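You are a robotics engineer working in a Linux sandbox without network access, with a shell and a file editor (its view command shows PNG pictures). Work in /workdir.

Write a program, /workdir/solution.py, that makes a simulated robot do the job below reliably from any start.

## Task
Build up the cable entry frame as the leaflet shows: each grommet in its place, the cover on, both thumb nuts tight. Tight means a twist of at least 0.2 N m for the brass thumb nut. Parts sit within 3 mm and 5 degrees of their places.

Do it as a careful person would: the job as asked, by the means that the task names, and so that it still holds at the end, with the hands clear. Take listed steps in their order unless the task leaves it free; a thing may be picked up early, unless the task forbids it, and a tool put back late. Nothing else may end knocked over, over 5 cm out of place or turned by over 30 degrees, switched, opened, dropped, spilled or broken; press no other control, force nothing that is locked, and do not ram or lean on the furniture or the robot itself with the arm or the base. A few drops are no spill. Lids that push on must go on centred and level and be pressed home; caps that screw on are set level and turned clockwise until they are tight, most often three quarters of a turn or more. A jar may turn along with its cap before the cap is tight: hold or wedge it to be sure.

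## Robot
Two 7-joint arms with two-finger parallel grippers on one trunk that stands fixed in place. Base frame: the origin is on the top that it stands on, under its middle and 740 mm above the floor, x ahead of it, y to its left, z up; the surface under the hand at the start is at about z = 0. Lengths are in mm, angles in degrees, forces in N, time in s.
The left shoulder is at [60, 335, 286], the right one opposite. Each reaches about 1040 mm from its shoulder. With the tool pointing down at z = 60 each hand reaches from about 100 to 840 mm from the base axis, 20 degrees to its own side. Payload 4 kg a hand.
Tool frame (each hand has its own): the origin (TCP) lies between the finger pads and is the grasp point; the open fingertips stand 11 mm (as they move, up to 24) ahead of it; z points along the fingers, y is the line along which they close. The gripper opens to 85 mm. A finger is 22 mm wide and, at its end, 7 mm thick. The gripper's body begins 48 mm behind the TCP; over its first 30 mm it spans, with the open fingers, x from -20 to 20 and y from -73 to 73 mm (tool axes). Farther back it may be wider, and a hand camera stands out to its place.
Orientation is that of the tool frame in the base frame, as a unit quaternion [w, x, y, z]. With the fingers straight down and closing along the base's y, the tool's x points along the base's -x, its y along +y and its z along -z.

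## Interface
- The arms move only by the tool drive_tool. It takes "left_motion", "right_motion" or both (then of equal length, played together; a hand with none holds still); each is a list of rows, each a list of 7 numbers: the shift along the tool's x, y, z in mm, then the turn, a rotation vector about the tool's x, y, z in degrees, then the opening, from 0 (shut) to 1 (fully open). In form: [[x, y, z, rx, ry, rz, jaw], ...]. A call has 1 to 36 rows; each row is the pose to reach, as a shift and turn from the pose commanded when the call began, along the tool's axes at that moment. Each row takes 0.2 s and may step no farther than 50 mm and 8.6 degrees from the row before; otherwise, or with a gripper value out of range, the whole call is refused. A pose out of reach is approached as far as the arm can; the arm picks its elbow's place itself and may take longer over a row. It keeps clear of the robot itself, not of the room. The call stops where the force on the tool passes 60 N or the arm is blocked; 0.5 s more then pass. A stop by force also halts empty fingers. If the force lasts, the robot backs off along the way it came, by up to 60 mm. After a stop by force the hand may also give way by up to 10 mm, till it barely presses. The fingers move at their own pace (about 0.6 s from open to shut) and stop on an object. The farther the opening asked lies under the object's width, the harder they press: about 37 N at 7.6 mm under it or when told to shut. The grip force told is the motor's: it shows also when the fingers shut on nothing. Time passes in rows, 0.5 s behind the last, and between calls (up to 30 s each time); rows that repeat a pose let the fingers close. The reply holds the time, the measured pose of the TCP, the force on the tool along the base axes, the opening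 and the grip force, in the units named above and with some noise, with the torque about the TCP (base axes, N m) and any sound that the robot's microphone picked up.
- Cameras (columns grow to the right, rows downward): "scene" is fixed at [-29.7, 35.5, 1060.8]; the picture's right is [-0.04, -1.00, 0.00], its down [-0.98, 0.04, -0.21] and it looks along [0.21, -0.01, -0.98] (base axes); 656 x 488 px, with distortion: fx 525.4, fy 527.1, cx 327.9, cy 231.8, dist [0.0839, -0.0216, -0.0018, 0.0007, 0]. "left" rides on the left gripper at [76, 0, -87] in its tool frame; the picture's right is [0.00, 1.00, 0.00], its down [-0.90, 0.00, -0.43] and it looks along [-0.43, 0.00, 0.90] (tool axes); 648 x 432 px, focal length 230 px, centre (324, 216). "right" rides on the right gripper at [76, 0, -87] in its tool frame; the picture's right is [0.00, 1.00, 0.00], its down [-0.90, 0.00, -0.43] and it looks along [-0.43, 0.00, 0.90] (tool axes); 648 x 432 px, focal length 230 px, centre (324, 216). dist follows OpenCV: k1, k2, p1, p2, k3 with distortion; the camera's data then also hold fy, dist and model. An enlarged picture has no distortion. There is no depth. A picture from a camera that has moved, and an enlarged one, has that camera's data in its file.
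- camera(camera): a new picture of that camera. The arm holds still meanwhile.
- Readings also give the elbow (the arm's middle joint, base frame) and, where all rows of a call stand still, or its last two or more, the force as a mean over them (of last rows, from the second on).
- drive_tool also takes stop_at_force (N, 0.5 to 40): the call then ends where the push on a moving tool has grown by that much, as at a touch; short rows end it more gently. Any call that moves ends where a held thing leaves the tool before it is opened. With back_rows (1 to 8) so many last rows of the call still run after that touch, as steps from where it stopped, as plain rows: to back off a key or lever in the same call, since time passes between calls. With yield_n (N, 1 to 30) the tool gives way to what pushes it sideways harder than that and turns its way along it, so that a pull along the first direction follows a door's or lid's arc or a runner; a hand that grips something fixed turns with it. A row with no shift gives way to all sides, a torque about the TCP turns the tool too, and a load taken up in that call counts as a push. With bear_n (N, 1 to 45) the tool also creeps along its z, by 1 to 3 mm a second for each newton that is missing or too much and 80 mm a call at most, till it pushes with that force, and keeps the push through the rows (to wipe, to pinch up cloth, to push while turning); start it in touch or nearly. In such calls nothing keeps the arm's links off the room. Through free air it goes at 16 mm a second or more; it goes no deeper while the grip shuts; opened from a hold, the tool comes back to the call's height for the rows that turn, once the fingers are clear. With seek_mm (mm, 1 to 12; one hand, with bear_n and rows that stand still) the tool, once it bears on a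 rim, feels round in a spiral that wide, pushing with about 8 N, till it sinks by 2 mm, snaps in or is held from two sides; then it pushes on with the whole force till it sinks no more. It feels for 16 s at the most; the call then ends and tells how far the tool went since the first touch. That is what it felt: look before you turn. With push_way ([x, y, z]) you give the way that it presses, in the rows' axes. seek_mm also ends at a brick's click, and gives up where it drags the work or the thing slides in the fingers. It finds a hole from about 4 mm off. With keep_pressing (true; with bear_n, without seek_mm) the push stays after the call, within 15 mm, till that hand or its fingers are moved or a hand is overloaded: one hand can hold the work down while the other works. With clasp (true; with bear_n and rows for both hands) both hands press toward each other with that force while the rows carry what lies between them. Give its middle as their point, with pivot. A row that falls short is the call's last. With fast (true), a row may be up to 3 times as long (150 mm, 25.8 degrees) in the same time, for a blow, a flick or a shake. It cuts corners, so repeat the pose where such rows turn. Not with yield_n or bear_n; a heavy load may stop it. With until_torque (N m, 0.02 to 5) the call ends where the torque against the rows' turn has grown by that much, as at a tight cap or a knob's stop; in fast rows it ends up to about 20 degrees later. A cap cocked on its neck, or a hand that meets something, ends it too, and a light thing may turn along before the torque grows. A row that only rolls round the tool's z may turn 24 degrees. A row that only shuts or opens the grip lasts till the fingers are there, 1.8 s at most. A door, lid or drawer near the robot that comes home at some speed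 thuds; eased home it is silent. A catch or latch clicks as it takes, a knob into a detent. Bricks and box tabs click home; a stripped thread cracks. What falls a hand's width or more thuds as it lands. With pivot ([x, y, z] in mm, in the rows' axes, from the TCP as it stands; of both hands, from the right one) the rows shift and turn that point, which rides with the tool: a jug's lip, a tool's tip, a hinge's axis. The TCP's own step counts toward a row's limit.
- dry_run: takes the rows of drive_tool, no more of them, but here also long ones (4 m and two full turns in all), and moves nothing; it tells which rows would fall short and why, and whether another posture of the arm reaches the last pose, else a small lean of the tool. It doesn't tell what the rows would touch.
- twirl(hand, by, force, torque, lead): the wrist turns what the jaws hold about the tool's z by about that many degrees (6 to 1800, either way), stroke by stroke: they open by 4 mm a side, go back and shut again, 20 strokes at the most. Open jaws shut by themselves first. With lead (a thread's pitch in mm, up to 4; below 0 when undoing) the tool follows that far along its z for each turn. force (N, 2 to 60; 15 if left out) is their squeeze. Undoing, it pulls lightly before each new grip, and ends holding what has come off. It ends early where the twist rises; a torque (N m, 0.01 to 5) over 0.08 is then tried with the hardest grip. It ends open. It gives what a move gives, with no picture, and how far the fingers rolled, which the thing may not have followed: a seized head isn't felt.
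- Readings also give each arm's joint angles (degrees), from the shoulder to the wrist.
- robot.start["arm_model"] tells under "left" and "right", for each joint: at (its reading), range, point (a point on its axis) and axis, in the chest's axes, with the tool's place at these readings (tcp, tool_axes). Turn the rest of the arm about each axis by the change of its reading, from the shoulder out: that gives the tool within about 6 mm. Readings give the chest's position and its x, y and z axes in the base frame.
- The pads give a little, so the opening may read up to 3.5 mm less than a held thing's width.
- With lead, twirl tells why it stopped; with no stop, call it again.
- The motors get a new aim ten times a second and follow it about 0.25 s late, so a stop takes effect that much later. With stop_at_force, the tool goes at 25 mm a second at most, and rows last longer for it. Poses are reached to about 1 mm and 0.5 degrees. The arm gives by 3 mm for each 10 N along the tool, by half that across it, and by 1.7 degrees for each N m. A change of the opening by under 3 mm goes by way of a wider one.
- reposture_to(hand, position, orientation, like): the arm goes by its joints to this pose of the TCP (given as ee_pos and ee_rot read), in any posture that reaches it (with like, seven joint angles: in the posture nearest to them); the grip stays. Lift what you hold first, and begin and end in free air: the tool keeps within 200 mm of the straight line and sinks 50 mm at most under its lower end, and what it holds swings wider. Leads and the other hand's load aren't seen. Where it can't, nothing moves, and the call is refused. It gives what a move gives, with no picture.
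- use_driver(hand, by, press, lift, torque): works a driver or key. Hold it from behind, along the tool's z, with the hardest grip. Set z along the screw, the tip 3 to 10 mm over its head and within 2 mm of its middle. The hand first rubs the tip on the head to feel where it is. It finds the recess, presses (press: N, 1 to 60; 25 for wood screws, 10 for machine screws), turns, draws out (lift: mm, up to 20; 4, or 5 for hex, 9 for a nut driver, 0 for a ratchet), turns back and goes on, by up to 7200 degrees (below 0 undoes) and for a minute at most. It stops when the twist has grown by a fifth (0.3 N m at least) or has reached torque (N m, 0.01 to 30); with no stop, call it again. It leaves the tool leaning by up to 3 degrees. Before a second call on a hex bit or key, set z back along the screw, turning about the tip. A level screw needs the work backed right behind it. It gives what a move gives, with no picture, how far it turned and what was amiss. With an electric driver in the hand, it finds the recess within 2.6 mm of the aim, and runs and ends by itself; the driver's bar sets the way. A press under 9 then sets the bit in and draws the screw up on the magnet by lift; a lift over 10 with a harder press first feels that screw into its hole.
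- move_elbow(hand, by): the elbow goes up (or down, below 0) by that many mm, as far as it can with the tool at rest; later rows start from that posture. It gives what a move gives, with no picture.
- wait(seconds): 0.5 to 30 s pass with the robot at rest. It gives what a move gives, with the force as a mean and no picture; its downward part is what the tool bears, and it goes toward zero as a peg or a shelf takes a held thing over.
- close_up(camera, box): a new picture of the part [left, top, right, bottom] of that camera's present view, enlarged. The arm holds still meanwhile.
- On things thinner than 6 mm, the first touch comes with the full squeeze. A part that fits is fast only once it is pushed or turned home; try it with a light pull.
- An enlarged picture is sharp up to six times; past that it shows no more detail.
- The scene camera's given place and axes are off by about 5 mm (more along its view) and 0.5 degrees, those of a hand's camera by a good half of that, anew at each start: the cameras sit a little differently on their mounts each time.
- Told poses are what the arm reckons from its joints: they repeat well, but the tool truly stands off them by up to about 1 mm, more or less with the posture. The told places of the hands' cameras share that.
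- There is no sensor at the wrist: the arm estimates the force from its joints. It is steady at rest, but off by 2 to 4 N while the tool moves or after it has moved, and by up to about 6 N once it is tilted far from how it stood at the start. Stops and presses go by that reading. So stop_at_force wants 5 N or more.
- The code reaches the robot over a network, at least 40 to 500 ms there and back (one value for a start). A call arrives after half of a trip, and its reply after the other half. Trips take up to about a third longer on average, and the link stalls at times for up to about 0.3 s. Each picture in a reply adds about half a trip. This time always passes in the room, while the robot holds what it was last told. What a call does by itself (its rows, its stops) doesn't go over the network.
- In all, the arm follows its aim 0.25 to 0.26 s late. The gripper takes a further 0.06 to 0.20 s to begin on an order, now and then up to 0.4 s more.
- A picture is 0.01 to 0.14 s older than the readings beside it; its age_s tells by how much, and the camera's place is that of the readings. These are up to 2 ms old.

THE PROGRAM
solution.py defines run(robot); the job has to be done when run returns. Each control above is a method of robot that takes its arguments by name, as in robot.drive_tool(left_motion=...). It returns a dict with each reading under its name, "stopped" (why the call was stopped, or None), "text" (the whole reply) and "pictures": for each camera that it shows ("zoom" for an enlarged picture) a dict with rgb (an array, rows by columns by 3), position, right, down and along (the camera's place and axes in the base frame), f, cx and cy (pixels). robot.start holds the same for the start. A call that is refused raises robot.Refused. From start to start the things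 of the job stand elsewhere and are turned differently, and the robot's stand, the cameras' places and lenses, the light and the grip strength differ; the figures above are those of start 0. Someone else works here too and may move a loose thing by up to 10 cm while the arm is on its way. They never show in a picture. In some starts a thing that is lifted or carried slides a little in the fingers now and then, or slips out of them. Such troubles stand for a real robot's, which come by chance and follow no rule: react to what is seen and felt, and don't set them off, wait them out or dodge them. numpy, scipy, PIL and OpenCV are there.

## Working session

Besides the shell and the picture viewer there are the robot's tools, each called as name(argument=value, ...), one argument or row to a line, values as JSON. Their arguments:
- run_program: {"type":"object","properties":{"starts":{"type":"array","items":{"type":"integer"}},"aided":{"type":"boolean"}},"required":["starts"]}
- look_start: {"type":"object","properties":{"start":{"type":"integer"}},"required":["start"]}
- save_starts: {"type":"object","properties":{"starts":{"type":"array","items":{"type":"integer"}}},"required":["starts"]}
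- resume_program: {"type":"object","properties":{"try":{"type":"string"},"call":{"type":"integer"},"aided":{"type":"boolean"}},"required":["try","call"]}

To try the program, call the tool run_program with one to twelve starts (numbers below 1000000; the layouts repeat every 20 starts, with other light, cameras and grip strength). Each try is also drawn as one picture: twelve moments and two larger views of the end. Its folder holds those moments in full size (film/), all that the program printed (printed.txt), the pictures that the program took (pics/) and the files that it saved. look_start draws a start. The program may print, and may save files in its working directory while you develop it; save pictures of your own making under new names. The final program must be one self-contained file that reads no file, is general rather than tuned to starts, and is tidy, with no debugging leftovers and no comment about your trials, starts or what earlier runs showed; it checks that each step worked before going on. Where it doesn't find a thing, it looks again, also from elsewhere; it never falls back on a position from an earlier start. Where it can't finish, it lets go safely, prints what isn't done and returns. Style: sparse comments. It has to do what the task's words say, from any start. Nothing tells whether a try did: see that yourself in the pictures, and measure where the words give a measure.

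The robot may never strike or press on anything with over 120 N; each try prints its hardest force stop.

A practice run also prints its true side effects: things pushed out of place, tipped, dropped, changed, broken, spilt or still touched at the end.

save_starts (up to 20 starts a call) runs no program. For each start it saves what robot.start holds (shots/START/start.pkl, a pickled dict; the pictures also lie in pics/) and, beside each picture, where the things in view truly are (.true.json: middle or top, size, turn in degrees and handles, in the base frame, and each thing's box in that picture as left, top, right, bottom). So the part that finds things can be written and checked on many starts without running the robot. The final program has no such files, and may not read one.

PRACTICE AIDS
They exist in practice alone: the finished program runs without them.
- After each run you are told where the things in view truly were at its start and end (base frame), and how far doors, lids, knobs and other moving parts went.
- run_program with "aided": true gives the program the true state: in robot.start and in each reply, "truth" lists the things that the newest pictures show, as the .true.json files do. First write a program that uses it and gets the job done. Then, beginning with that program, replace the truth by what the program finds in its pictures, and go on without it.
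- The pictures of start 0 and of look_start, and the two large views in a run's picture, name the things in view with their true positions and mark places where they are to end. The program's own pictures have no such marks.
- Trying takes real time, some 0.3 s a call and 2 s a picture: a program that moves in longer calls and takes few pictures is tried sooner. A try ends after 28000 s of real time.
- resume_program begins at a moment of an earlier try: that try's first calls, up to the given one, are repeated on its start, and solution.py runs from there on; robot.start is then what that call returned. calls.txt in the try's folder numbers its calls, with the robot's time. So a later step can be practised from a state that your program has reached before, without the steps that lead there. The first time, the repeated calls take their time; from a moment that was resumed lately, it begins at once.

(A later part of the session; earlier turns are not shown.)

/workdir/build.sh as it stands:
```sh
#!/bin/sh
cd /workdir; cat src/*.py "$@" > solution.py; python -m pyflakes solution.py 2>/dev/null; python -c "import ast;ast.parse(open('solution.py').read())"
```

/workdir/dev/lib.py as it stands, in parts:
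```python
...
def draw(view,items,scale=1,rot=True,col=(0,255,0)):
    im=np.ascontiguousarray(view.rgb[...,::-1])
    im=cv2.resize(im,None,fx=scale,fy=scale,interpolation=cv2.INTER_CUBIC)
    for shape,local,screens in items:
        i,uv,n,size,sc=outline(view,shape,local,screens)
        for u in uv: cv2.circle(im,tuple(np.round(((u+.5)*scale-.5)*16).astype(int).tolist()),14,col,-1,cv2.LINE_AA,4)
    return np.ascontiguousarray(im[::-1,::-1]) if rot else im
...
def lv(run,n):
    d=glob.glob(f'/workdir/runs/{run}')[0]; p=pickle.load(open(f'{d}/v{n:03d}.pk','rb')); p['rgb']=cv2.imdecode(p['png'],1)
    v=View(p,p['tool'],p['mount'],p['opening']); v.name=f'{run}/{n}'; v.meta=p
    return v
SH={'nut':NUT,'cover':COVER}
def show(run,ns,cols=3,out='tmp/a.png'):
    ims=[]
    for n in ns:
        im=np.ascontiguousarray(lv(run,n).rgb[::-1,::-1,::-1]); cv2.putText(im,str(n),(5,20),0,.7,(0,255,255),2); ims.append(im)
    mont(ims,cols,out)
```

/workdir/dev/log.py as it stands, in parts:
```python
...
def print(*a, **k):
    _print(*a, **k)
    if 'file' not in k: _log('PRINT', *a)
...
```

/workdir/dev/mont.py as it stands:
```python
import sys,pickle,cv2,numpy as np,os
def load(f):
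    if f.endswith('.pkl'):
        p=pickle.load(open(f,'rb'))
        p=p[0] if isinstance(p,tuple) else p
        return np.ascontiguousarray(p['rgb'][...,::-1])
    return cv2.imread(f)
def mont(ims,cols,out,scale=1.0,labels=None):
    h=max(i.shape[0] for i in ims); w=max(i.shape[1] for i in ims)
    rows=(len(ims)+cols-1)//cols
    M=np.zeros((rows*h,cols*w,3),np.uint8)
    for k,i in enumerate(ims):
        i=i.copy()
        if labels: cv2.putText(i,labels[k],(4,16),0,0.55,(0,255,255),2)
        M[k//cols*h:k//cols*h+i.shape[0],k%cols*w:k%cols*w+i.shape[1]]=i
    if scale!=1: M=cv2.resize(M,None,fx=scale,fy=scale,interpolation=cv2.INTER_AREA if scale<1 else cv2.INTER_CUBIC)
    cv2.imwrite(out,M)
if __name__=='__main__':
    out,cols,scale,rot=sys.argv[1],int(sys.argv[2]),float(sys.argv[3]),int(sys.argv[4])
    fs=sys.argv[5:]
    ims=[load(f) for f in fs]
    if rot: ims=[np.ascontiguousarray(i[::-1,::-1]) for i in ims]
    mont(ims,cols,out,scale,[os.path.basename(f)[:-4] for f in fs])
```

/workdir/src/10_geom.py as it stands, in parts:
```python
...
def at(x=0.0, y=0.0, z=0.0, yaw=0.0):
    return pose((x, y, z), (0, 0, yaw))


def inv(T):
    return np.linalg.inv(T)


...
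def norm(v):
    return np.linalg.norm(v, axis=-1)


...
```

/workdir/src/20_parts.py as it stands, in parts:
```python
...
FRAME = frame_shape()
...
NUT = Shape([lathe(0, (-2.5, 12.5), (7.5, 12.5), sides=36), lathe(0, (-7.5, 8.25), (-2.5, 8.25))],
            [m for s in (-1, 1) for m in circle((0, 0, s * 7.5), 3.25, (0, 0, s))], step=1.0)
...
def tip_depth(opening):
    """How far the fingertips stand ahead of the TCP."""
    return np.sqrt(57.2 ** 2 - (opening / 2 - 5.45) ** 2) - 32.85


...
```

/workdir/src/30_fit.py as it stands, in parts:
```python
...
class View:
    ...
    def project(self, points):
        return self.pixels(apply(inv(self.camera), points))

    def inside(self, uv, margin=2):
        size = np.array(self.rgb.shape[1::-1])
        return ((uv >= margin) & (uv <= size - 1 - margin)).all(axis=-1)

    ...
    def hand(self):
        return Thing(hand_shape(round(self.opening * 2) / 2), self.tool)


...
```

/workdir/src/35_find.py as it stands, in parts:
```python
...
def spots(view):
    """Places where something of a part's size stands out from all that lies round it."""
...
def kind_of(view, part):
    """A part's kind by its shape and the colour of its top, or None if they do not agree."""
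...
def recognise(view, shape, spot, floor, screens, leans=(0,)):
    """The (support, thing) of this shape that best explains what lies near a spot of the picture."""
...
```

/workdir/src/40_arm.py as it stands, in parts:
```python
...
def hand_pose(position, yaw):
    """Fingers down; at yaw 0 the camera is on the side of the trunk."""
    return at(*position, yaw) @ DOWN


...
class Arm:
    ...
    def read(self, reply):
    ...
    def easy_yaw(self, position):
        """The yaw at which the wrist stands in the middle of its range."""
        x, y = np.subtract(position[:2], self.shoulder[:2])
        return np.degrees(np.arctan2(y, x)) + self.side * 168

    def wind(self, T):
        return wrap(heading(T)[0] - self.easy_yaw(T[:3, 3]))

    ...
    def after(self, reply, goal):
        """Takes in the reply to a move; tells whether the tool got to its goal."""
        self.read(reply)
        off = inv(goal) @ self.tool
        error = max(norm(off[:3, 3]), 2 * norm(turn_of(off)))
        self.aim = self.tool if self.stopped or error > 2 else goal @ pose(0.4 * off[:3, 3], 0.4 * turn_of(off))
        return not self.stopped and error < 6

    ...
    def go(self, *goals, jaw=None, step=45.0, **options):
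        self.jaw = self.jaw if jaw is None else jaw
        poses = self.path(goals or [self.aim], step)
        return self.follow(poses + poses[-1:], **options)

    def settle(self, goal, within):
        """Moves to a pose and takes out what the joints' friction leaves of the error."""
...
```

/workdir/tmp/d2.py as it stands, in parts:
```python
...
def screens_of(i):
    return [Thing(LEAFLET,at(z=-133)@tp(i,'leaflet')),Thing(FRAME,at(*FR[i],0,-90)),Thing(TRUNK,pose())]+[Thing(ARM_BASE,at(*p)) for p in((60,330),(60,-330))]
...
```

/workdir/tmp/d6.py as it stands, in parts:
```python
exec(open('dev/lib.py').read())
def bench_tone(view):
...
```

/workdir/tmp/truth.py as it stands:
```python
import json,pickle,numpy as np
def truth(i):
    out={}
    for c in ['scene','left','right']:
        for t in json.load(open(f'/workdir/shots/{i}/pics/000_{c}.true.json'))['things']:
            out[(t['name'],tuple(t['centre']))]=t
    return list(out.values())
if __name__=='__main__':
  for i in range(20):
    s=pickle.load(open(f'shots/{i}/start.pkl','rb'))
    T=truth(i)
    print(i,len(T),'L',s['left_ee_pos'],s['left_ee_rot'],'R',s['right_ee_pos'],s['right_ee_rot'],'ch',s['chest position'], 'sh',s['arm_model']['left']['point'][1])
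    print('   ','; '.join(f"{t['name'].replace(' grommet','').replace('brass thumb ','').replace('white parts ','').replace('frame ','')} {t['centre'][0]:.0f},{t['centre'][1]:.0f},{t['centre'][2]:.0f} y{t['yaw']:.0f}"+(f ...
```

```bash
cd /workdir && awk '$1>=20 && $1<=260' runs/013_start24/log.txt | grep "frame fit\| look \|find_mount" | sed 's/ s1.00//g' | grep -B1 "frame fit" | grep -v "^--" | paste - - | sed 's/  */ /g' | cut -c1-130 | head -20; grep find_mount runs/013_start24/log.txt; cat > tmp/s1.py <<'E'
exec(open('dev/lib.py').read())
ims=[]
for run,ns in (('013_start24',[12,15,18,22]),('013_start36',[179,123])):
    for n in ns:
        v=lv(run,n); fr=v.meta['frame']
        im=draw(v,[(FRAME,inv(v.camera)@fr,[v.hand()])]) if '24' in run else np.ascontiguousarray(v.rgb[::-1,::-1,::-1])
        cv2.putText(im,f'{run} {n}',(5,20),0,.7,(0,255,255),2); ims.append(im)
mont(ims,2,'tmp/a.png')
E
python tmp/s1.py
```

```text
 30.5 2 look 11 left f496	 30.5 4 frame fit 0.60 < [309.8 86.6 1. ] yaw-89.9 z[0.0, 0.0, 1.0]>
 30.5 4 frame fit 0.28 < [493.9 350.3 -0.1] yaw178.6 z[-0.0, 0.0, 1.0]>	 30.5 4 frame fit 0.02 < [ 59.6 -551.9 0. ] yaw179.6 z[-0.
 30.5 4 frame fit 0.24 < [520.3 349.7 -0. ] yaw178.6 z[0.0, 0.0, 1.0]>	 51.8 18 look 12 left f552
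 51.8 18 frame fit 0.49 < [310.5 86.2 0.8] yaw-90.0 z[0.0, 0.0, 1.0]>	 70.4 19 look 15 left f720
 70.4 19 frame fit 0.48 < [310.6 86. 0.8] yaw-90.0 z[0.0, 0.0, 1.0]>	 89.2 20 look 18 left f720
 89.2 20 frame fit 0.50 < [310.6 86. 0.8] yaw-90.0 z[0.0, 0.0, 1.0]>	 95.1 20 look 19 left f720
 95.1 21 frame fit 0.54 < [310.3 86.1 0.8] yaw-89.9 z[0.0, 0.0, 1.0]>	 118.6 22 look 22 left f709
 118.6 22 frame fit 0.60 < [310.5 86.6 0.9] yaw-90.0 z[0.0, 0.0, 1.0]>	 124.4 22 look 23 left f720
 124.4 22 frame fit 0.68 < [310.4 87.3 1. ] yaw-90.0 z[0.0, 0.0, 1.0]>	 130.5 22 look 24 left f720
 130.5 22 frame fit 0.66 < [310.3 87.5 1.2] yaw-90.0 z[0.0, 0.0, 1.0]>	 152.2 24 look 27 left f709
 152.2 24 frame fit 0.68 < [310.3 87.5 1.3] yaw-90.0 z[0.0, 0.0, 1.0]>	 163.4 24 look 28 left f720
 163.4 24 frame fit 0.60 < [310.4 88.1 1.3] yaw-90.0 z[0.0, 0.0, 1.0]>	 169.6 24 look 29 left f720
 169.6 25 frame fit 0.67 < [310.4 88.8 1.5] yaw-90.0 z[0.0, 0.0, 1.0]>	 193.3 26 look 32 left f709
 193.3 26 frame fit 0.91 < [310.4 89.8 1.5] yaw-90.0 z[0.0, 0.0, 1.0]>	 214.4 27 look 35 left f709
 214.4 27 frame fit 0.93 < [310.5 89.8 1.5] yaw-90.0 z[0.0, 0.0, 1.0]>	 222.5 27 look 36 left f1034
 222.5 28 frame fit 0.91 < [310.6 90.2 1.3] yaw-90.0 z[0.0, 0.0, 1.0]>	 248.2 28 look 38 right f709
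 248.2 29 frame fit 0.89 < [310. 89.7 1.2] yaw-90.0 z[0.0, 0.0, 1.0]>	 256.3 29 look 39 right f1013
 256.3 29 frame fit 0.85 < [310. 90.1 1.1] yaw-90.0 z[0.0, -0.0, 1.0]>	
   7.1     1   = find_mount 0.88
  16.4     1   = find_mount 0.87
```

View /workdir/tmp/a.png

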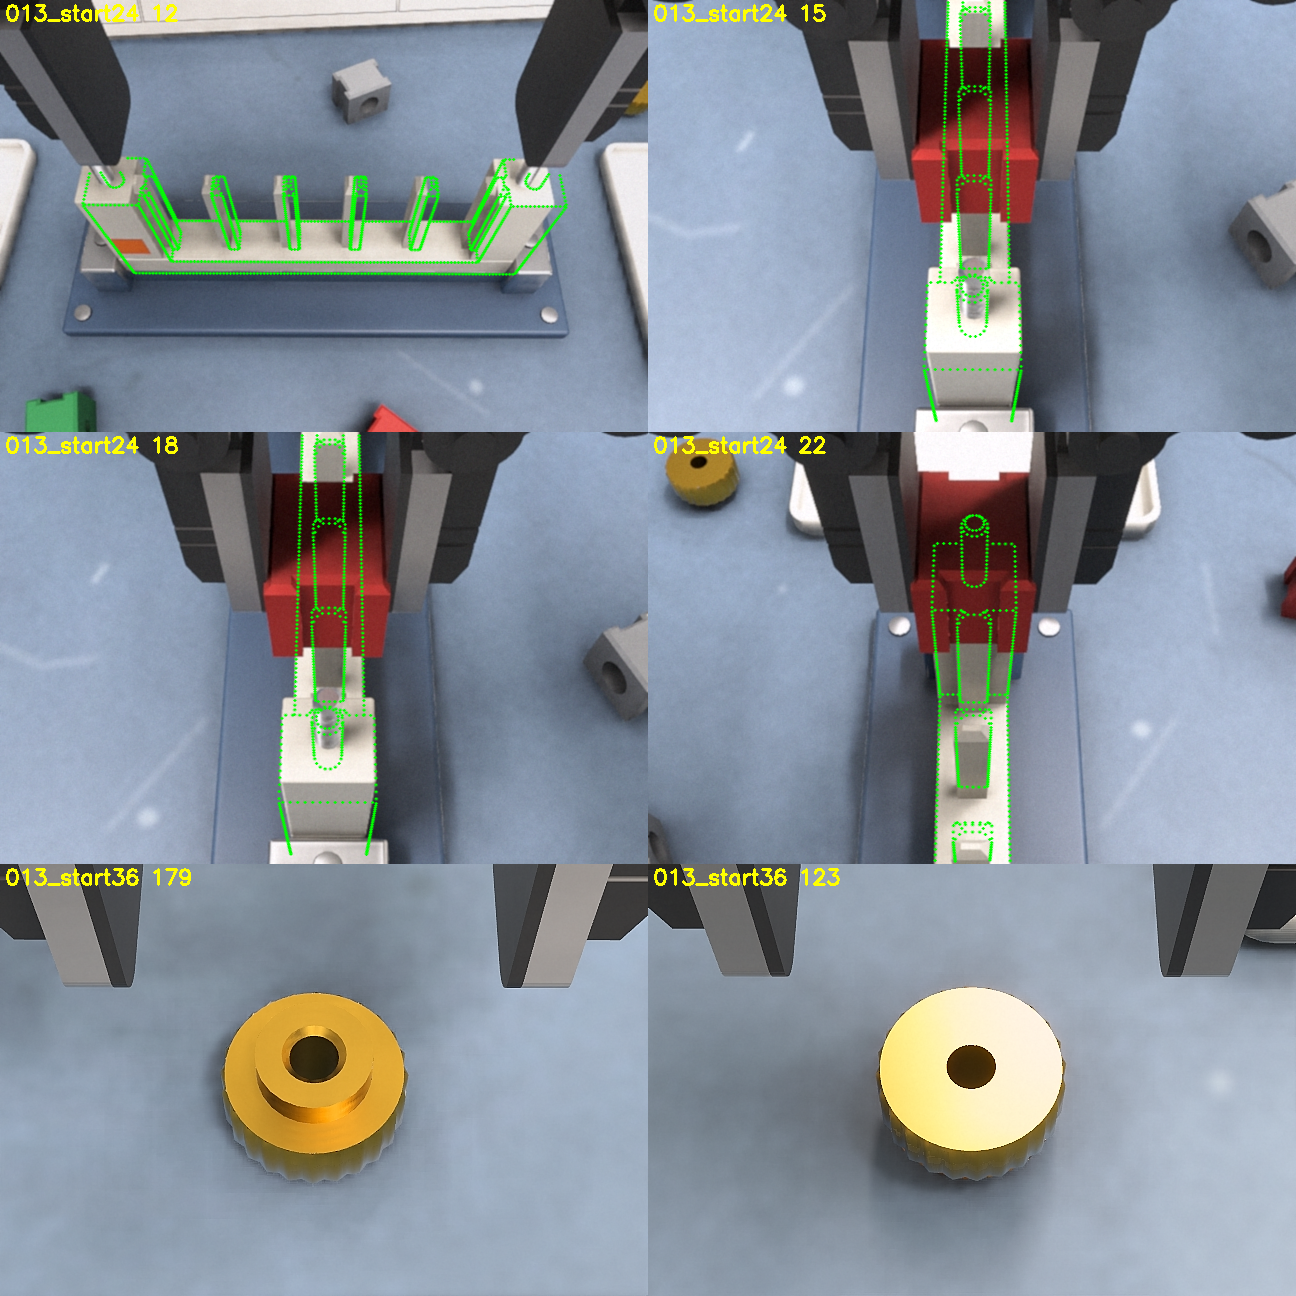

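```bash
cd /workdir && cat > tmp/s2.py <<'E'
exec(open('tmp/d2.py').read().split("\nif __name__")[0])
ims=[]
for run,ns,p in (('013_start39',range(4,12),(288,-406,12)),):
    p=np.array(p,float)
    for n in ns:
        v=lv(run,n); uv=v.project(p)
        if not v.inside(uv,10): continue
        sp=[s for s in spots(v) if norm(s-p)<45]
        print(n,[s[:2] for s in sp])
        sc=screens_of(19)
        for s in sp+[p]:
            su,th=recognise(v,NUT,s,0,sc); print('  ',s[:2],'%.2f'%su,th.place,kind_of(v,th))
        u=uv.astype(int); im=cv2.copyMakeBorder(v.rgb,80,80,80,80,0)[u[1]:u[1]+160,u[0]:u[0]+160,::-1]
        ims.append(cv2.resize(im,None,fx=3,fy=3,interpolation=cv2.INTER_CUBIC))
mont(ims,3,'tmp/a.png')
E
python tmp/s2.py
```

```text
6 [array([ 296., -430.])]
   [ 296. -430.] 0.51 [ 291.82 -433.47   12.56] None
   [ 288. -406.] 1.00 [ 288.02 -405.96    7.29] nut
7 [array([ 296., -430.])]
   [ 296. -430.] 0.39 [ 293.68 -433.07   12.52] None
   [ 288. -406.] 1.00 [ 287.97 -405.94    7.38] nut
```

View /workdir/tmp/a.png

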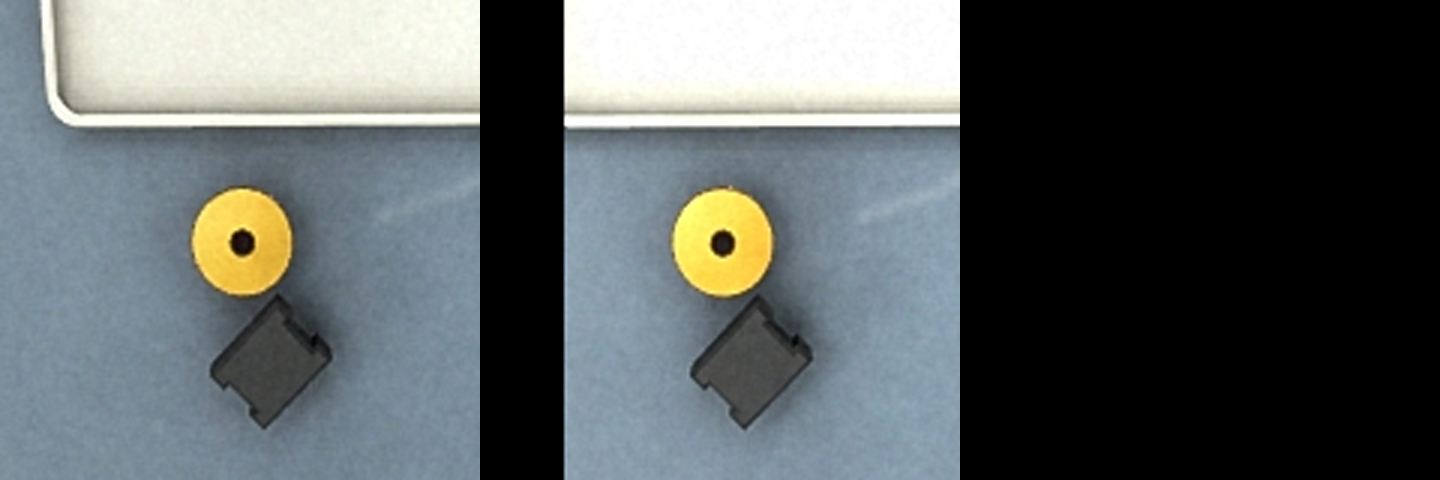

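```bash
cd /workdir && awk '$2>=558 && $2<=578' runs/013_start39/calls.txt; awk '$1>=560 && $1<=578' runs/013_start39/log.txt | grep "follow\|frame fit" | cut -c1-150
cat > dev/exp_nut.py <<'E'

np.set_printoptions(precision=2, suppress=True, linewidth=250)
def roll(arm, angle, step=24.0, **options):
    n = int(np.ceil(abs(angle) / step))
    rows = [[0, 0, 0, 0, 0, float(a), arm.jaw / 85] for a in np.linspace(0, angle, n + 1)[1:]]
    before = arm.wrist
    ok = arm.after(arm.robot.drive_tool(**{arm.name + "_motion": rows}, **options), arm.aim @ at(yaw=angle))
    return ok, arm.wrist - before
def run(robot):
    robot.start.setdefault("arm_model", {h: {"point": [[60, 330 * s, -128], [62, 335 * s, 0]]} for h, s in (("left", 1), ("right", -1))})
    arm = Arm(robot, "left"); arm.jaw = 16
    def say(tag, r=''):
        print('%6.1f' % arm.reply['time_s'], tag, r, arm.tool[:3, 3], 'F', arm.force, 'T', arm.torque, 'o', arm.opening, arm.reply['left_grasp_force'], 'q7', arm.wrist, (arm.stopped or '')[:70], arm.reply.get('sound', ''))
    place = np.array([310.0, 15.0, 99 + tip_depth(25) - 4])
    start = hand_pose(place, arm.easy_yaw(place) + 120)
    say('begin')
    stops = 0
    for k in range(14):
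        arm.go(jaw=36)
        roll(arm, arm.wind(arm.aim) - 120)
        arm.settle(start, 0.6)
        t0 = arm.torque[2]
        arm.go(jaw=0); t1 = arm.torque[2]
        r = roll(arm, 240, until_torque=0.15); say('stroke %.2f %.2f' % (t0, t1), '%s %.0f' % r)
        if arm.stopped:
            for tq in TORQUES:
                r = roll(arm, 30, 3, until_torque=tq); say('  try %.2f' % tq, '%s %.0f' % r)
            arm.go(jaw=36); say('  open')
            stops += 1
            if stops >= STOPS: break
    arm.go(jaw=40); arm.go(at(z=60) @ arm.aim)
TORQUES, STOPS = (), 1
E
./build.sh dev/exp_nut.py
```

```text
399 560.6 s drive_tool
400 560.7 s close_up
401 561.9 s drive_tool
402 562.9 s drive_tool
403 564.0 s drive_tool
404 567.9 s drive_tool
405 571.7 s drive_tool
406 572.6 s drive_tool
407 573.6 s drive_tool
408 575.6 s drive_tool
409 576.6 s drive_tool
410 577.5 s drive_tool
 560.6    78   = follow left 18 [[309.   15.7 153.2] h-114.9 [-0.1  0.2]] err[-0.7 -0.1 -0.1] F[ 1.9  0.9 -1.4] o26.0 q7 -114.3   
 560.6    78     frame fit 0.84 < [310.  -59.9   0.1] yaw-90.0 z[-0.0, 0.0, 1.0] s1.00>
 561.9    78   = follow left 2 [[309.2  15.6 140.8] h-114.9 [-0.2 -0.3]] err[-0.8  0.1  0.3] F[ 0.1  0.5 -1.4] o26.0 q7 -113.6   
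 562.9    78   = follow left 2 [[310.   15.1 131.7] h-114.9 [-0.2 -0.3]] err[-0.  -0.4  0.2] F[ 0.6  0.  -1.4] o26.0 q7 -113.3   
 564.0    78   = follow left 2 [[310.   15.4 127.2] h-114.8 [-0.1 -0.4]] err[-0.  -0.1  3.3] F[1.  0.  0.6] o26.0 q7 -113.3 FAILED stopped in row 2 (l
 571.7    78   = follow left 33 [[309.8  15.2 126.2] h-4.8 [ 0.  -0.6]] err[0.5 0.2 0.9] F[-0.2  3.8  3.1] o26.0 q7 90.3   
 572.6    78   = follow left 2 [[309.8  15.1 126.3] h-4.9 [ 0.1 -0.6]] err[ 0.  -0.1 -3.9] F[ 2.1  3.1 -9.1] o26.0 q7 90.4   
 573.6    78   = follow left 2 [[309.8  15.1 126.3] h-4.9 [ 0.1 -0.6]] err[ 0.  -0.1  0.1] F[ 1.9  3.5 -9.4] o26.0 q7 90.3   
 575.6    78   = follow left 2 [[309.7  15.2 126.2] h-4.9 [ 0.  -0.6]] err[-0.1  0.  -0. ] F[ 0.6  1.3 -0.8] o35.9 q7 90.3   
 576.6    78   = follow left 2 [[309.7  14.1 128.4] h-4.9 [-0.3 -0.1]] err[-0.1 -1.   2.8] F[-0.2  1.2 -1.6] o35.9 q7 91.1   
 577.5    78   = follow left 2 [[310.   15.6 126.1] h-4.9 [0.2 0.4]] err[0.2 0.5 0.5] F[-1.7  1.3 -1.4] o35.9 q7 91.4   
```

```bash
cd /workdir; ls; ls src dev runs | head -100; cat build.sh; cat dev/exp_nut.py
```

```text
build.sh
dev
pics
runs
shots
solution.py
src
start0
tmp
dev:
base0.py
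dbg.py
exp.py
exp2.py
exp_nut.py
lib.py
log.py
mont.py
tri.py

runs:
002_start0
003_start0
004_start0
005_start0
006_start0
007_start0
008_start0
009_start0
010_start0
010_start1
010_start2
010_start3
010_start4
010_start5
010_start6
010_start7
010_start8
010_start9
011_start10
011_start11
011_start12
011_start13
011_start14
011_start15
011_start16
011_start17
011_start18
011_start19
012_start0
012_start12
012_start3
012_start7
013_start24
013_start25
013_start27
013_start29
013_start30
013_start31
013_start32
013_start34
013_start36
013_start37
013_start38
013_start39

src:
00_head.py
10_geom.py
20_parts.py
30_fit.py
35_find.py
40_arm.py
50_plan.py
60_job.py
#!/bin/sh
cd /workdir; cat src/*.py "$@" > solution.py; python -m pyflakes solution.py 2>/dev/null; python -c "import ast;ast.parse(open('solution.py').read())"

np.set_printoptions(precision=2, suppress=True, linewidth=250)
def roll(arm, angle, step=24.0, **options):
    n = int(np.ceil(abs(angle) / step))
    rows = [[0, 0, 0, 0, 0, float(a), arm.jaw / 85] for a in np.linspace(0, angle, n + 1)[1:]]
    before = arm.wrist
    ok = arm.after(arm.robot.drive_tool(**{arm.name + "_motion": rows}, **options), arm.aim @ at(yaw=angle))
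    return ok, arm.wrist - before
def run(robot):
    robot.start.setdefault("arm_model", {h: {"point": [[60, 330 * s, -128], [62, 335 * s, 0]]} for h, s in (("left", 1), ("right", -1))})
    arm = Arm(robot, "left"); arm.jaw = 16
    def say(tag, r=''):
        print('%6.1f' % arm.reply['time_s'], tag, r, arm.tool[:3, 3], 'F', arm.force, 'T', arm.torque, 'o', arm.opening, arm.reply['left_grasp_force'], 'q7', arm.wrist, (arm.stopped or '')[:70], arm.reply.get('sound', ''))
    place = np.array([310.0, 15.0, 99 + tip_depth(25) - 4])
    start = hand_pose(place, arm.easy_yaw(place) + 120)
    say('begin')
    stops = 0
    for k in range(14):
        arm.go(jaw=36)
        roll(arm, arm.wind(arm.aim) - 120)
        arm.settle(start, 0.6)
        t0 = arm.torque[2]
        arm.go(jaw=0); t1 = arm.torque[2]
        r = roll(arm, 240, until_torque=0.15); say('stroke %.2f %.2f' % (t0, t1), '%s %.0f' % r)
        if arm.stopped:
            for tq in TORQUES:
                r = roll(arm, 30, 3, until_torque=tq); say('  try %.2f' % tq, '%s %.0f' % r)
            arm.go(jaw=36); say('  open')
            stops += 1
            if stops >= STOPS: break
    arm.go(jaw=40); arm.go(at(z=60) @ arm.aim)
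TORQUES, STOPS = (), 1
```

```bash
cd /workdir; cat src/00_head.py src/10_geom.py src/20_parts.py src/40_arm.py
```

```text
"""Builds up the cable entry frame as its leaflet shows.

Lengths are in mm, angles in degrees; a pose is a 4 x 4 matrix in the base frame.
"""
import heapq
import itertools
from dataclasses import dataclass
from functools import lru_cache

import cv2
import numpy as np
from scipy import ndimage
from scipy.spatial.transform import Rotation


# ---------------------------------------------------------------- poses and shapes

def pose(shift=(0, 0, 0), turn=(0, 0, 0)):
    T = np.eye(4)
    T[:3, :3] = Rotation.from_rotvec(np.asarray(turn, float), degrees=True).as_matrix()
    T[:3, 3] = shift
    return T


def at(x=0.0, y=0.0, z=0.0, yaw=0.0):
    return pose((x, y, z), (0, 0, yaw))


def inv(T):
    return np.linalg.inv(T)


def apply(T, points):
    return np.asarray(points, float) @ T[:3, :3].T + T[:3, 3]


def turn_of(T):
    return Rotation.from_matrix(T[:3, :3]).as_rotvec(degrees=True)


def yaw_of(T):
    return np.degrees(np.arctan2(T[1, 0], T[0, 0]))


def tilt_of(T):
    return np.degrees(np.arccos(min(1.0, abs(T[2, 2]))))


def norm(v):
    return np.linalg.norm(v, axis=-1)


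def unit(v):
    return v / np.maximum(norm(v), 1e-9)[..., None]


def wrap(angle, period=360.0):
    return (angle + period / 2) % period - period / 2


class Solid:
    """A convex body through level rings of corners, lowest ring first."""

    def __init__(self, rings):
        v = np.asarray(rings, float)
        nxt = np.roll(v, -1, axis=1)
        sides = unit(np.cross(nxt[:-1] - v[:-1] + nxt[1:] - v[1:], v[1:] - v[:-1]))
        cap = np.tile([0.0, 0.0, 1.0], (1, v.shape[1], 1))
        below, above = np.concatenate([-cap, sides]), np.concatenate([sides, cap])
        level = np.stack([v, nxt, below, above], axis=2)
        upright = np.stack([v[:-1], v[1:], sides, np.roll(sides, 1, axis=1)], axis=2)
        self.edges = np.concatenate([level.reshape(-1, 4, 3), upright.reshape(-1, 4, 3)])
        self.corners = v.reshape(-1, 3)
        normals = np.concatenate([sides.reshape(-1, 3), [[0, 0, -1], [0, 0, 1]]])
        self.normals = np.unique(normals.round(6), axis=0)
        self.offsets = (self.corners @ self.normals.T).max(axis=0)


def loft(*levels):
    """Levels are (z, x0, x1, y0, y1)."""
    rings = []
    for z, *span in sorted(levels):
        (x0, x1), (y0, y1) = sorted(span[:2]), sorted(span[2:])
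        rings.append([(x0, y0, z), (x1, y0, z), (x1, y1, z), (x0, y1, z)])
    return Solid(rings)


def box(x0, x1, y0, y1, z0, z1):
    return loft((z0, x0, x1, y0, y1), (z1, x0, x1, y0, y1))


def lathe(x, *levels, sides=24):
    """Levels are (z, radius)."""
    a = np.arange(sides) * 2 * np.pi / sides
    return Solid([np.c_[x + r * np.cos(a), r * np.sin(a), np.full(sides, z)] for z, r in levels])


class Shape:
    """Convex solids with points along their edges.

    Marks are drawn lines (ends, face normal); plain solids have no edges to look for.
    """

    def __init__(self, solids, marks=(), step=1.5, plain=()):
        bodies = [*solids, *plain]
        self.corners, self.normals, self.offsets = (np.concatenate([getattr(s, key) for s in bodies])
                                                    for key in ("corners", "normals", "offsets"))
        self.first = np.cumsum([0] + [len(s.offsets) for s in bodies[:-1]])
        self.low, self.high = self.corners.min(axis=0), self.corners.max(axis=0)
        drawn = np.reshape([(a, b, n, n) for a, b, n in marks], (-1, 4, 3))
        edges = np.concatenate([s.edges for s in solids] + [drawn])
        counts = np.maximum(1, np.round(norm(edges[:, 1] - edges[:, 0]) / step)).astype(int)
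        index = np.repeat(np.arange(len(counts)), counts)
        share = np.concatenate([(np.arange(n) + 0.5) / n for n in counts])
        a, b, n1, n2 = edges[index].transpose(1, 0, 2)
        self.points, self.tangents, self.faces = a + (b - a) * share[:, None], unit(b - a), (n1, n2)
        is_mark = index >= len(counts) - len(drawn)
        self.crease = ((n1 * n2).sum(axis=1) < 0.88) | is_mark
        beside = [self.distance(self.points + 0.1 * d) < 0 for d in (n1 - n2, n2 - n1, n1 + n2)]
        self.real = is_mark | ~(beside[0] | beside[1]) | (beside[2] & (beside[0] != beside[1]))
        self.skin = np.concatenate([self.corners, self.points[::max(1, round(4 / step))]])

    def distance(self, points):
        return np.maximum.reduceat(points @ self.normals.T - self.offsets, self.first, axis=-1).min(axis=-1)

    def gap(self, points, most):
        """The least distance of the points from the shape, if it is under most."""
        near = points[((points > self.low - most) & (points < self.high + most)).all(axis=1)]
        return self.distance(near).min(initial=most)

    def hides(self, eye, points, skin=0.05):
        start = self.normals @ eye - self.offsets + skin
        rate = (points - eye) @ self.normals.T
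        t = -start / np.where(np.abs(rate) < 1e-9, 1e-9, rate)
        enter = np.maximum.reduceat(np.where(rate <= -1e-9, t, 0), self.first, axis=1)
        leave = np.minimum.reduceat(np.where(rate > -1e-9, t, 1), self.first, axis=1)
        return (np.maximum(enter, 0) < np.minimum(leave, 1)).any(axis=1)

    def seen_from(self, eye):
        front = [((eye - self.points) * n).sum(axis=1) > 0 for n in self.faces]
        i = np.flatnonzero(self.real & ((front[0] != front[1]) | (front[0] & self.crease)))
        return i[~self.hides(eye, self.points[i])]


@dataclass(eq=False)
class Thing:
    shape: Shape
    pose: np.ndarray
    kind: str = ""
    support: float = 1.0

    @property
    def place(self):
        return self.pose[:3, 3]

    @property
    def corners(self):
        return apply(self.pose, self.shape.corners)

    def to(self, T):
        return Thing(self.shape, T, self.kind, self.support)

    def gap(self, other, most=30.0):
        T = inv(self.pose) @ other.pose
        corners = apply(T, other.shape.corners)
        if (corners.min(axis=0) > self.shape.high + most).any() or (corners.max(axis=0) < self.shape.low - most).any():
            return most
        most = self.shape.gap(apply(T, other.shape.skin), most)
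        return other.shape.gap(apply(inv(T), self.shape.skin), max(most, 0.0)) if most > 0 else most


def circle(centre, radius, axis, sides=16):
    axis = np.asarray(axis, float)
    u = np.roll(np.abs(axis), 1)
    a = np.arange(sides + 1) * 2 * np.pi / sides
    p = np.asarray(centre) + radius * (np.outer(np.cos(a), u) + np.outer(np.sin(a), np.cross(axis, u)))
    return [(p[k], p[k + 1], axis) for k in range(sides)]


# ---------------------------------------------------------------- what the things look like

PITCH, ROW, FLOOR, POST_TOP, STUD_X, STUD_TOP = 26.0, 23.0, 32.0, 78.5, 75.0, 98.8


def frame_shape():
    """The frame in its fixture: x along it, the orange mark at -x on the -y face."""
    def rib(x0, x1, cut0, cut1):
        return loft((FLOOR, x0, x1, -4, 4), (POST_TOP - 3, x0, x1, -4, 4),
                    (POST_TOP, x0 + cut0, x1 - cut1, -2.2, 2.2))

    solids = [box(-85, 85, -10, 10, 20, FLOOR), rib(-65.5, -63, 0, 1.25), rib(63, 65.5, 1.25, 0)]
    solids += [rib(k * PITCH - 2, k * PITCH + 2, 1.25, 1.25) for k in (-1.5, -0.5, 0.5, 1.5)]
    fixture = [box(-114, 114, -34, 34, 0, 7), box(-85, 85, -9.9, 9.9, 7, 20)]
    for s in (-1, 1):
        solids.append(box(s * 65.5, s * 85, -10, 10, FLOOR, POST_TOP))
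        solids.append(lathe(s * STUD_X, (POST_TOP, 2.9), (STUD_TOP - 1, 2.9), (STUD_TOP, 2.1), sides=16))
        fixture.append(box(s * 85.1, s * 100, -15, 15, 7, 31))
    return Shape(solids, plain=fixture)


def grommet_shape():
    def block(x, y0, y1, cut):
        return loft(*[(z, -x + 1.2 * k, x - 1.2 * k, y0 + cut * k, y1 - cut * k)
                      for z, k in ((-11.5, 1), (-10.3, 0), (10.3, 0), (11.5, 1))])

    return Shape([block(12.55, 4.4, 10, 1.2), block(12.55, -10, -4.4, 1.2), block(10.7, -7, 7, 0)], step=1.0)


FRAME = frame_shape()
GROMMET = grommet_shape()
COVER = Shape([box(-85, 85, -10, 10, -6.5, 6.5)],
              [m for x in (-STUD_X, STUD_X) for s in (-1, 1) for m in circle((x, 0, s * 6.5), 3.5, (0, 0, s))])
NUT = Shape([lathe(0, (-2.5, 12.5), (7.5, 12.5), sides=36), lathe(0, (-7.5, 8.25), (-2.5, 8.25))],
            [m for s in (-1, 1) for m in circle((0, 0, s * 7.5), 3.25, (0, 0, s))], step=1.0)


TRAY = Shape([box(-85, 85, s * 67, s * 70, 0, 11) for s in (-1, 1)]
             + [box(s * 82, s * 85, -70, 70, 0, 11) for s in (-1, 1)], step=3.0, plain=[box(-82, 82, -67, 67, 0, 4)])
LEAFLET = Shape([loft((2, -210, 210, -95.5, 40), (265, -210, 210, 44.3, 48))], step=4.0,
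                plain=[loft((0, -208, 208, 0, 96.5), (262, -208, 208, 44.3, 48))])
SHEET = pose((0, -96.5, 0), (62, 0, 0))
ARM_BASE = Shape([lathe(0, (0, 50), (340, 50), sides=12)], step=8.0)
TRUNK = Shape([lathe(0, (0, 68), (50, 68), sides=12), lathe(0, (50, 55), (400, 55), sides=12)], step=8.0)
WALL = Shape([box(0, 100, -900, 900, 0, 700)], step=50.0)

RESTS = {GROMMET: [(pose(), 180), (pose(turn=(90, 0, 0)), 180), (pose(turn=(0, 90, 0)), 180)],
         NUT: [(pose(), 0), (pose(turn=(180, 0, 0)), 0), (pose(turn=(90, 0, 0)), 360)],
         COVER: [(pose(), 180), (pose(turn=(90, 0, 0)), 180)]}

# Hues are log red less log green, and log green less log blue: of grey against the bench, of colours against grey.
NEUTRAL = np.array([0.105, 0.1])
TINTS = {"red": (0.9, 0.06), "green": (-0.62, 0.43), "blue": (-0.33, -0.46), "nut": (0.2, 0.82)}

# The drawing of the finished frame on the sheet, and the tones of its inks against the paper.
DRAWN_CELLS = np.array([(-68.6 + 20.1 * c, 60.8 + 18 * r - 2.55 * c, 0) for r in range(2) for c in range(5)])
DRAWN_MARK = (-86.0, 64.0, 0)
INKS = {"grey": (-0.76, -0.74, -0.72), "black": (-1.25, -1.23, -1.19), "blue": (-1.24, -1.06, -0.67),
        "red": (-0.57, -1.21, -1.2), "green": (-1.23, -0.82, -1.09), "mark": (-0.45, -0.91, -1.15)}


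def tip_depth(opening):
    """How far the fingertips stand ahead of the TCP."""
    return np.sqrt(57.2 ** 2 - (opening / 2 - 5.45) ** 2) - 32.85


def pad_solids(opening):
    tip = tip_depth(opening)
    levels = [(tip - 37.35, 10.9)] + [(tip - 4.9 + 4.9 * np.sin(a), 6 + 4.9 * np.cos(a))
                                      for a in np.linspace(0, np.pi / 2, 5)]
    return [loft(*[(z, -x, x, s * (opening / 2 + 0.1), s * (opening / 2 + 6.7)) for z, x in levels])
            for s in (-1, 1)]


def pads_shape(opening):
    tip, y = tip_depth(opening), opening / 2 + 1.6
    seams = [((10.9, s * y, tip - 37.35), (10.9, s * y, tip - 4.9), (1, 0, 0)) for s in (-1, 1)]
    backs = [box(-7.5, 7.5, s * (y + 5.2), s * (y + 12), tip - 45, tip - 7) for s in (-1, 1)]
    return Shape(pad_solids(opening), seams, step=1.0, plain=backs)


@lru_cache(None)
def hand_shape(opening):
    tip, y = tip_depth(opening), opening / 2
    solids = pad_solids(opening)
    for s in (-1, 1):
        solids.append(box(-8, 8, s * (y + 6), s * (y + 14), tip - 40, tip - 7))
        solids.append(loft((tip - 37.5, -13, 13, s * (y + 1), s * (y + 16)),
                           (tip - 49, -17, 17, s * (y + 0.5), s * (y + 35)), (-90, -20, 20, s * 5, s * 72)))
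    solids += [box(-20, 20, -25, 25, -90, -50), lathe(0, (-200, 39), (-85, 39), sides=12),
               lathe(0, (-360, 52), (-200, 48), sides=12), box(-56, -30, -22, 22, -126, -82),
               box(38, 82, -50, 50, -185, -140)]
    return Shape(solids, step=6.0)


LENS = Shape([box(38, 100, -20, 20, -130, -82)], step=6.0)


# ---------------------------------------------------------------- arms

UP = np.array([0.0, 0.0, 1.0])
DOWN = pose(turn=(0, 180, 0))
NUT_START = 125.0
MOUNT = pose((76.3, 0, -86.8), (0, -25.47, 0)) @ at(yaw=90)


class Trouble(Exception):
    pass


def hand_pose(position, yaw):
    """Fingers down; at yaw 0 the camera is on the side of the trunk."""
    return at(*position, yaw) @ DOWN


def heading(T):
    """A tool pose as a turn about the vertical and the lean that is left."""
    upright = T @ DOWN
    yaw = np.degrees(np.arctan2(upright[1, 0] - upright[0, 1], upright[0, 0] + upright[1, 1]))
    return yaw, turn_of(at(yaw=-yaw) @ upright)


class Arm:
    def __init__(self, robot, name):
        self.robot, self.name = robot, name
        self.side = 1 if name == "left" else -1
        joint = robot.start["arm_model"][name]["point"]
        self.shoulder = np.add(robot.start["chest position"], [*joint[0][:2], joint[1][2]])
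        self.mount = MOUNT
        self.read(robot.start)
        self.aim = self.tool
        self.jaw = self.opening

    def read(self, reply):
        w, *xyz = reply[self.name + "_ee_rot"]
        self.tool = pose(reply[self.name + "_ee_pos"], Rotation.from_quat([*xyz, w]).as_rotvec(degrees=True))
        self.opening = reply[self.name + "_opening"]
        self.force = np.array(reply[self.name + "_force"])
        self.torque = np.array(reply[self.name + "_torque"])
        self.wrist = reply[self.name + "_joint angles"][6]
        self.reply = reply
        self.stopped = reply["stopped"]

    def easy_yaw(self, position):
        """The yaw at which the wrist stands in the middle of its range."""
        x, y = np.subtract(position[:2], self.shoulder[:2])
        return np.degrees(np.arctan2(y, x)) + self.side * 168

    def wind(self, T):
        return wrap(heading(T)[0] - self.easy_yaw(T[:3, 3]))

    def path(self, goals, step=45.0, start=None):
        """Poses through the goals, with a halt at each, turning the way that the wrist allows."""
        poses, here = [], self.aim if start is None else start
        yaw = heading(here)[0]
        middle = self.easy_yaw(here[:3, 3]) - self.side * self.wrist
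        yaw = middle + wrap(yaw - middle)
        for goal in goals:
            near = yaw + wrap(heading(goal)[0] - yaw)
            far = self.easy_yaw(goal[:3, 3]) + self.wind(goal)
            end = near if abs(near - yaw) < 15 else far
            a, b = np.r_[here[:3, 3], yaw, heading(here)[1]], np.r_[goal[:3, 3], end, heading(goal)[1]]
            n = int(max(1, np.ceil(norm((b - a)[:3]) / step), np.ceil((abs(b - a)[3] + norm((b - a)[4:])) / 8)))
            leg = [at(*v[:4]) @ pose(turn=v[4:]) @ DOWN for v in np.linspace(a, b, n + 1)[1:]]
            poses += leg + leg[-1:] * (n > 1 and goal is not goals[-1])
            here, yaw = goal, end
        return poses

    def reaches(self, goals):
        poses = self.path(goals)
        rows = self.rows(poses, self.jaw)[::-(len(poses) // 30 + 1)][::-1]
        try:
            reply = self.robot.dry_run(**{self.name + "_motion": rows})
        except self.robot.Refused:
            return False
        return not any("fall short" in key for key in reply)

    def rows(self, poses, jaw):
        rows, before = [], np.zeros(3)
        for T in poses:
            step = inv(self.aim) @ T
            turn = turn_of(step)
            turn = min((turn + k * 360 * unit(turn) for k in (0, -1, 1)), key=lambda t: norm(t - before))
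            rows.append([float(v) for v in (*step[:3, 3], *turn, np.clip(jaw / 85, 0, 1))])
            before = turn
        return rows

    def after(self, reply, goal):
        """Takes in the reply to a move; tells whether the tool got to its goal."""
        self.read(reply)
        off = inv(goal) @ self.tool
        error = max(norm(off[:3, 3]), 2 * norm(turn_of(off)))
        self.aim = self.tool if self.stopped or error > 2 else goal @ pose(0.4 * off[:3, 3], 0.4 * turn_of(off))
        return not self.stopped and error < 6

    def follow(self, poses, **options):
        for part in np.array_split(np.array(poses), -(-len(poses) // 22)):
            reply = self.robot.drive_tool(**{self.name + "_motion": self.rows(part, self.jaw)}, **options)
            if not self.after(reply, part[-1]):
                return False
        return True

    def go(self, *goals, jaw=None, step=45.0, **options):
        self.jaw = self.jaw if jaw is None else jaw
        poses = self.path(goals or [self.aim], step)
        return self.follow(poses + poses[-1:], **options)

    def settle(self, goal, within):
        """Moves to a pose and takes out what the joints' friction leaves of the error."""
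        there = self.go(goal, step=30)
        for _ in range(4):
            off = inv(goal) @ self.tool
            if not there or (norm(off[:2, 3]) < within and norm(turn_of(off)) < within):
                break
            self.aim = self.tool
            there = self.go(goal)
        return there

    def check(self, done):
        if not done:
            raise Trouble(f"the {self.name} hand stopped: {self.stopped or 'it fell short of its goal'}")

    def look(self, points=None, margin=10.0, most=6.0):
        """A picture, enlarged on these points if any are given."""
        if points is None:
            picture = self.robot.camera(camera=self.name)["pictures"][self.name]
        else:
            whole = self.robot.start["pictures"][self.name]
            size = np.array(whole["rgb"].shape[1::-1])
            local = apply(inv(self.tool @ self.mount), points)
            uv = [whole["cx"], whole["cy"]] + whole["f"] * local[:, :2] / np.maximum(local[:, 2:], 20)
            edge = margin * whole["f"] / max(20, local[:, 2].min())
            low, high = np.maximum(uv.min(axis=0) - edge, 0), np.minimum(uv.max(axis=0) + edge, size)
            span = np.ceil(np.clip(((high - low) / size).max(), 1 / most, 1) * 216) / 216 * size
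            corner = np.round(np.clip((low + high - span) / 2, 0, size - span))
            window = [int(round(v)) for v in (*corner, *(corner + span))]
            picture = self.robot.close_up(camera=self.name, box=window)["pictures"]["zoom"]
        axes = Rotation.from_matrix(np.c_[picture["right"], picture["down"], picture["along"]]).as_matrix()
        tool = self.tool.copy()
        tool[:3, :3] = axes @ MOUNT[:3, :3].T
        return View(picture, tool, self.mount, self.opening)
```

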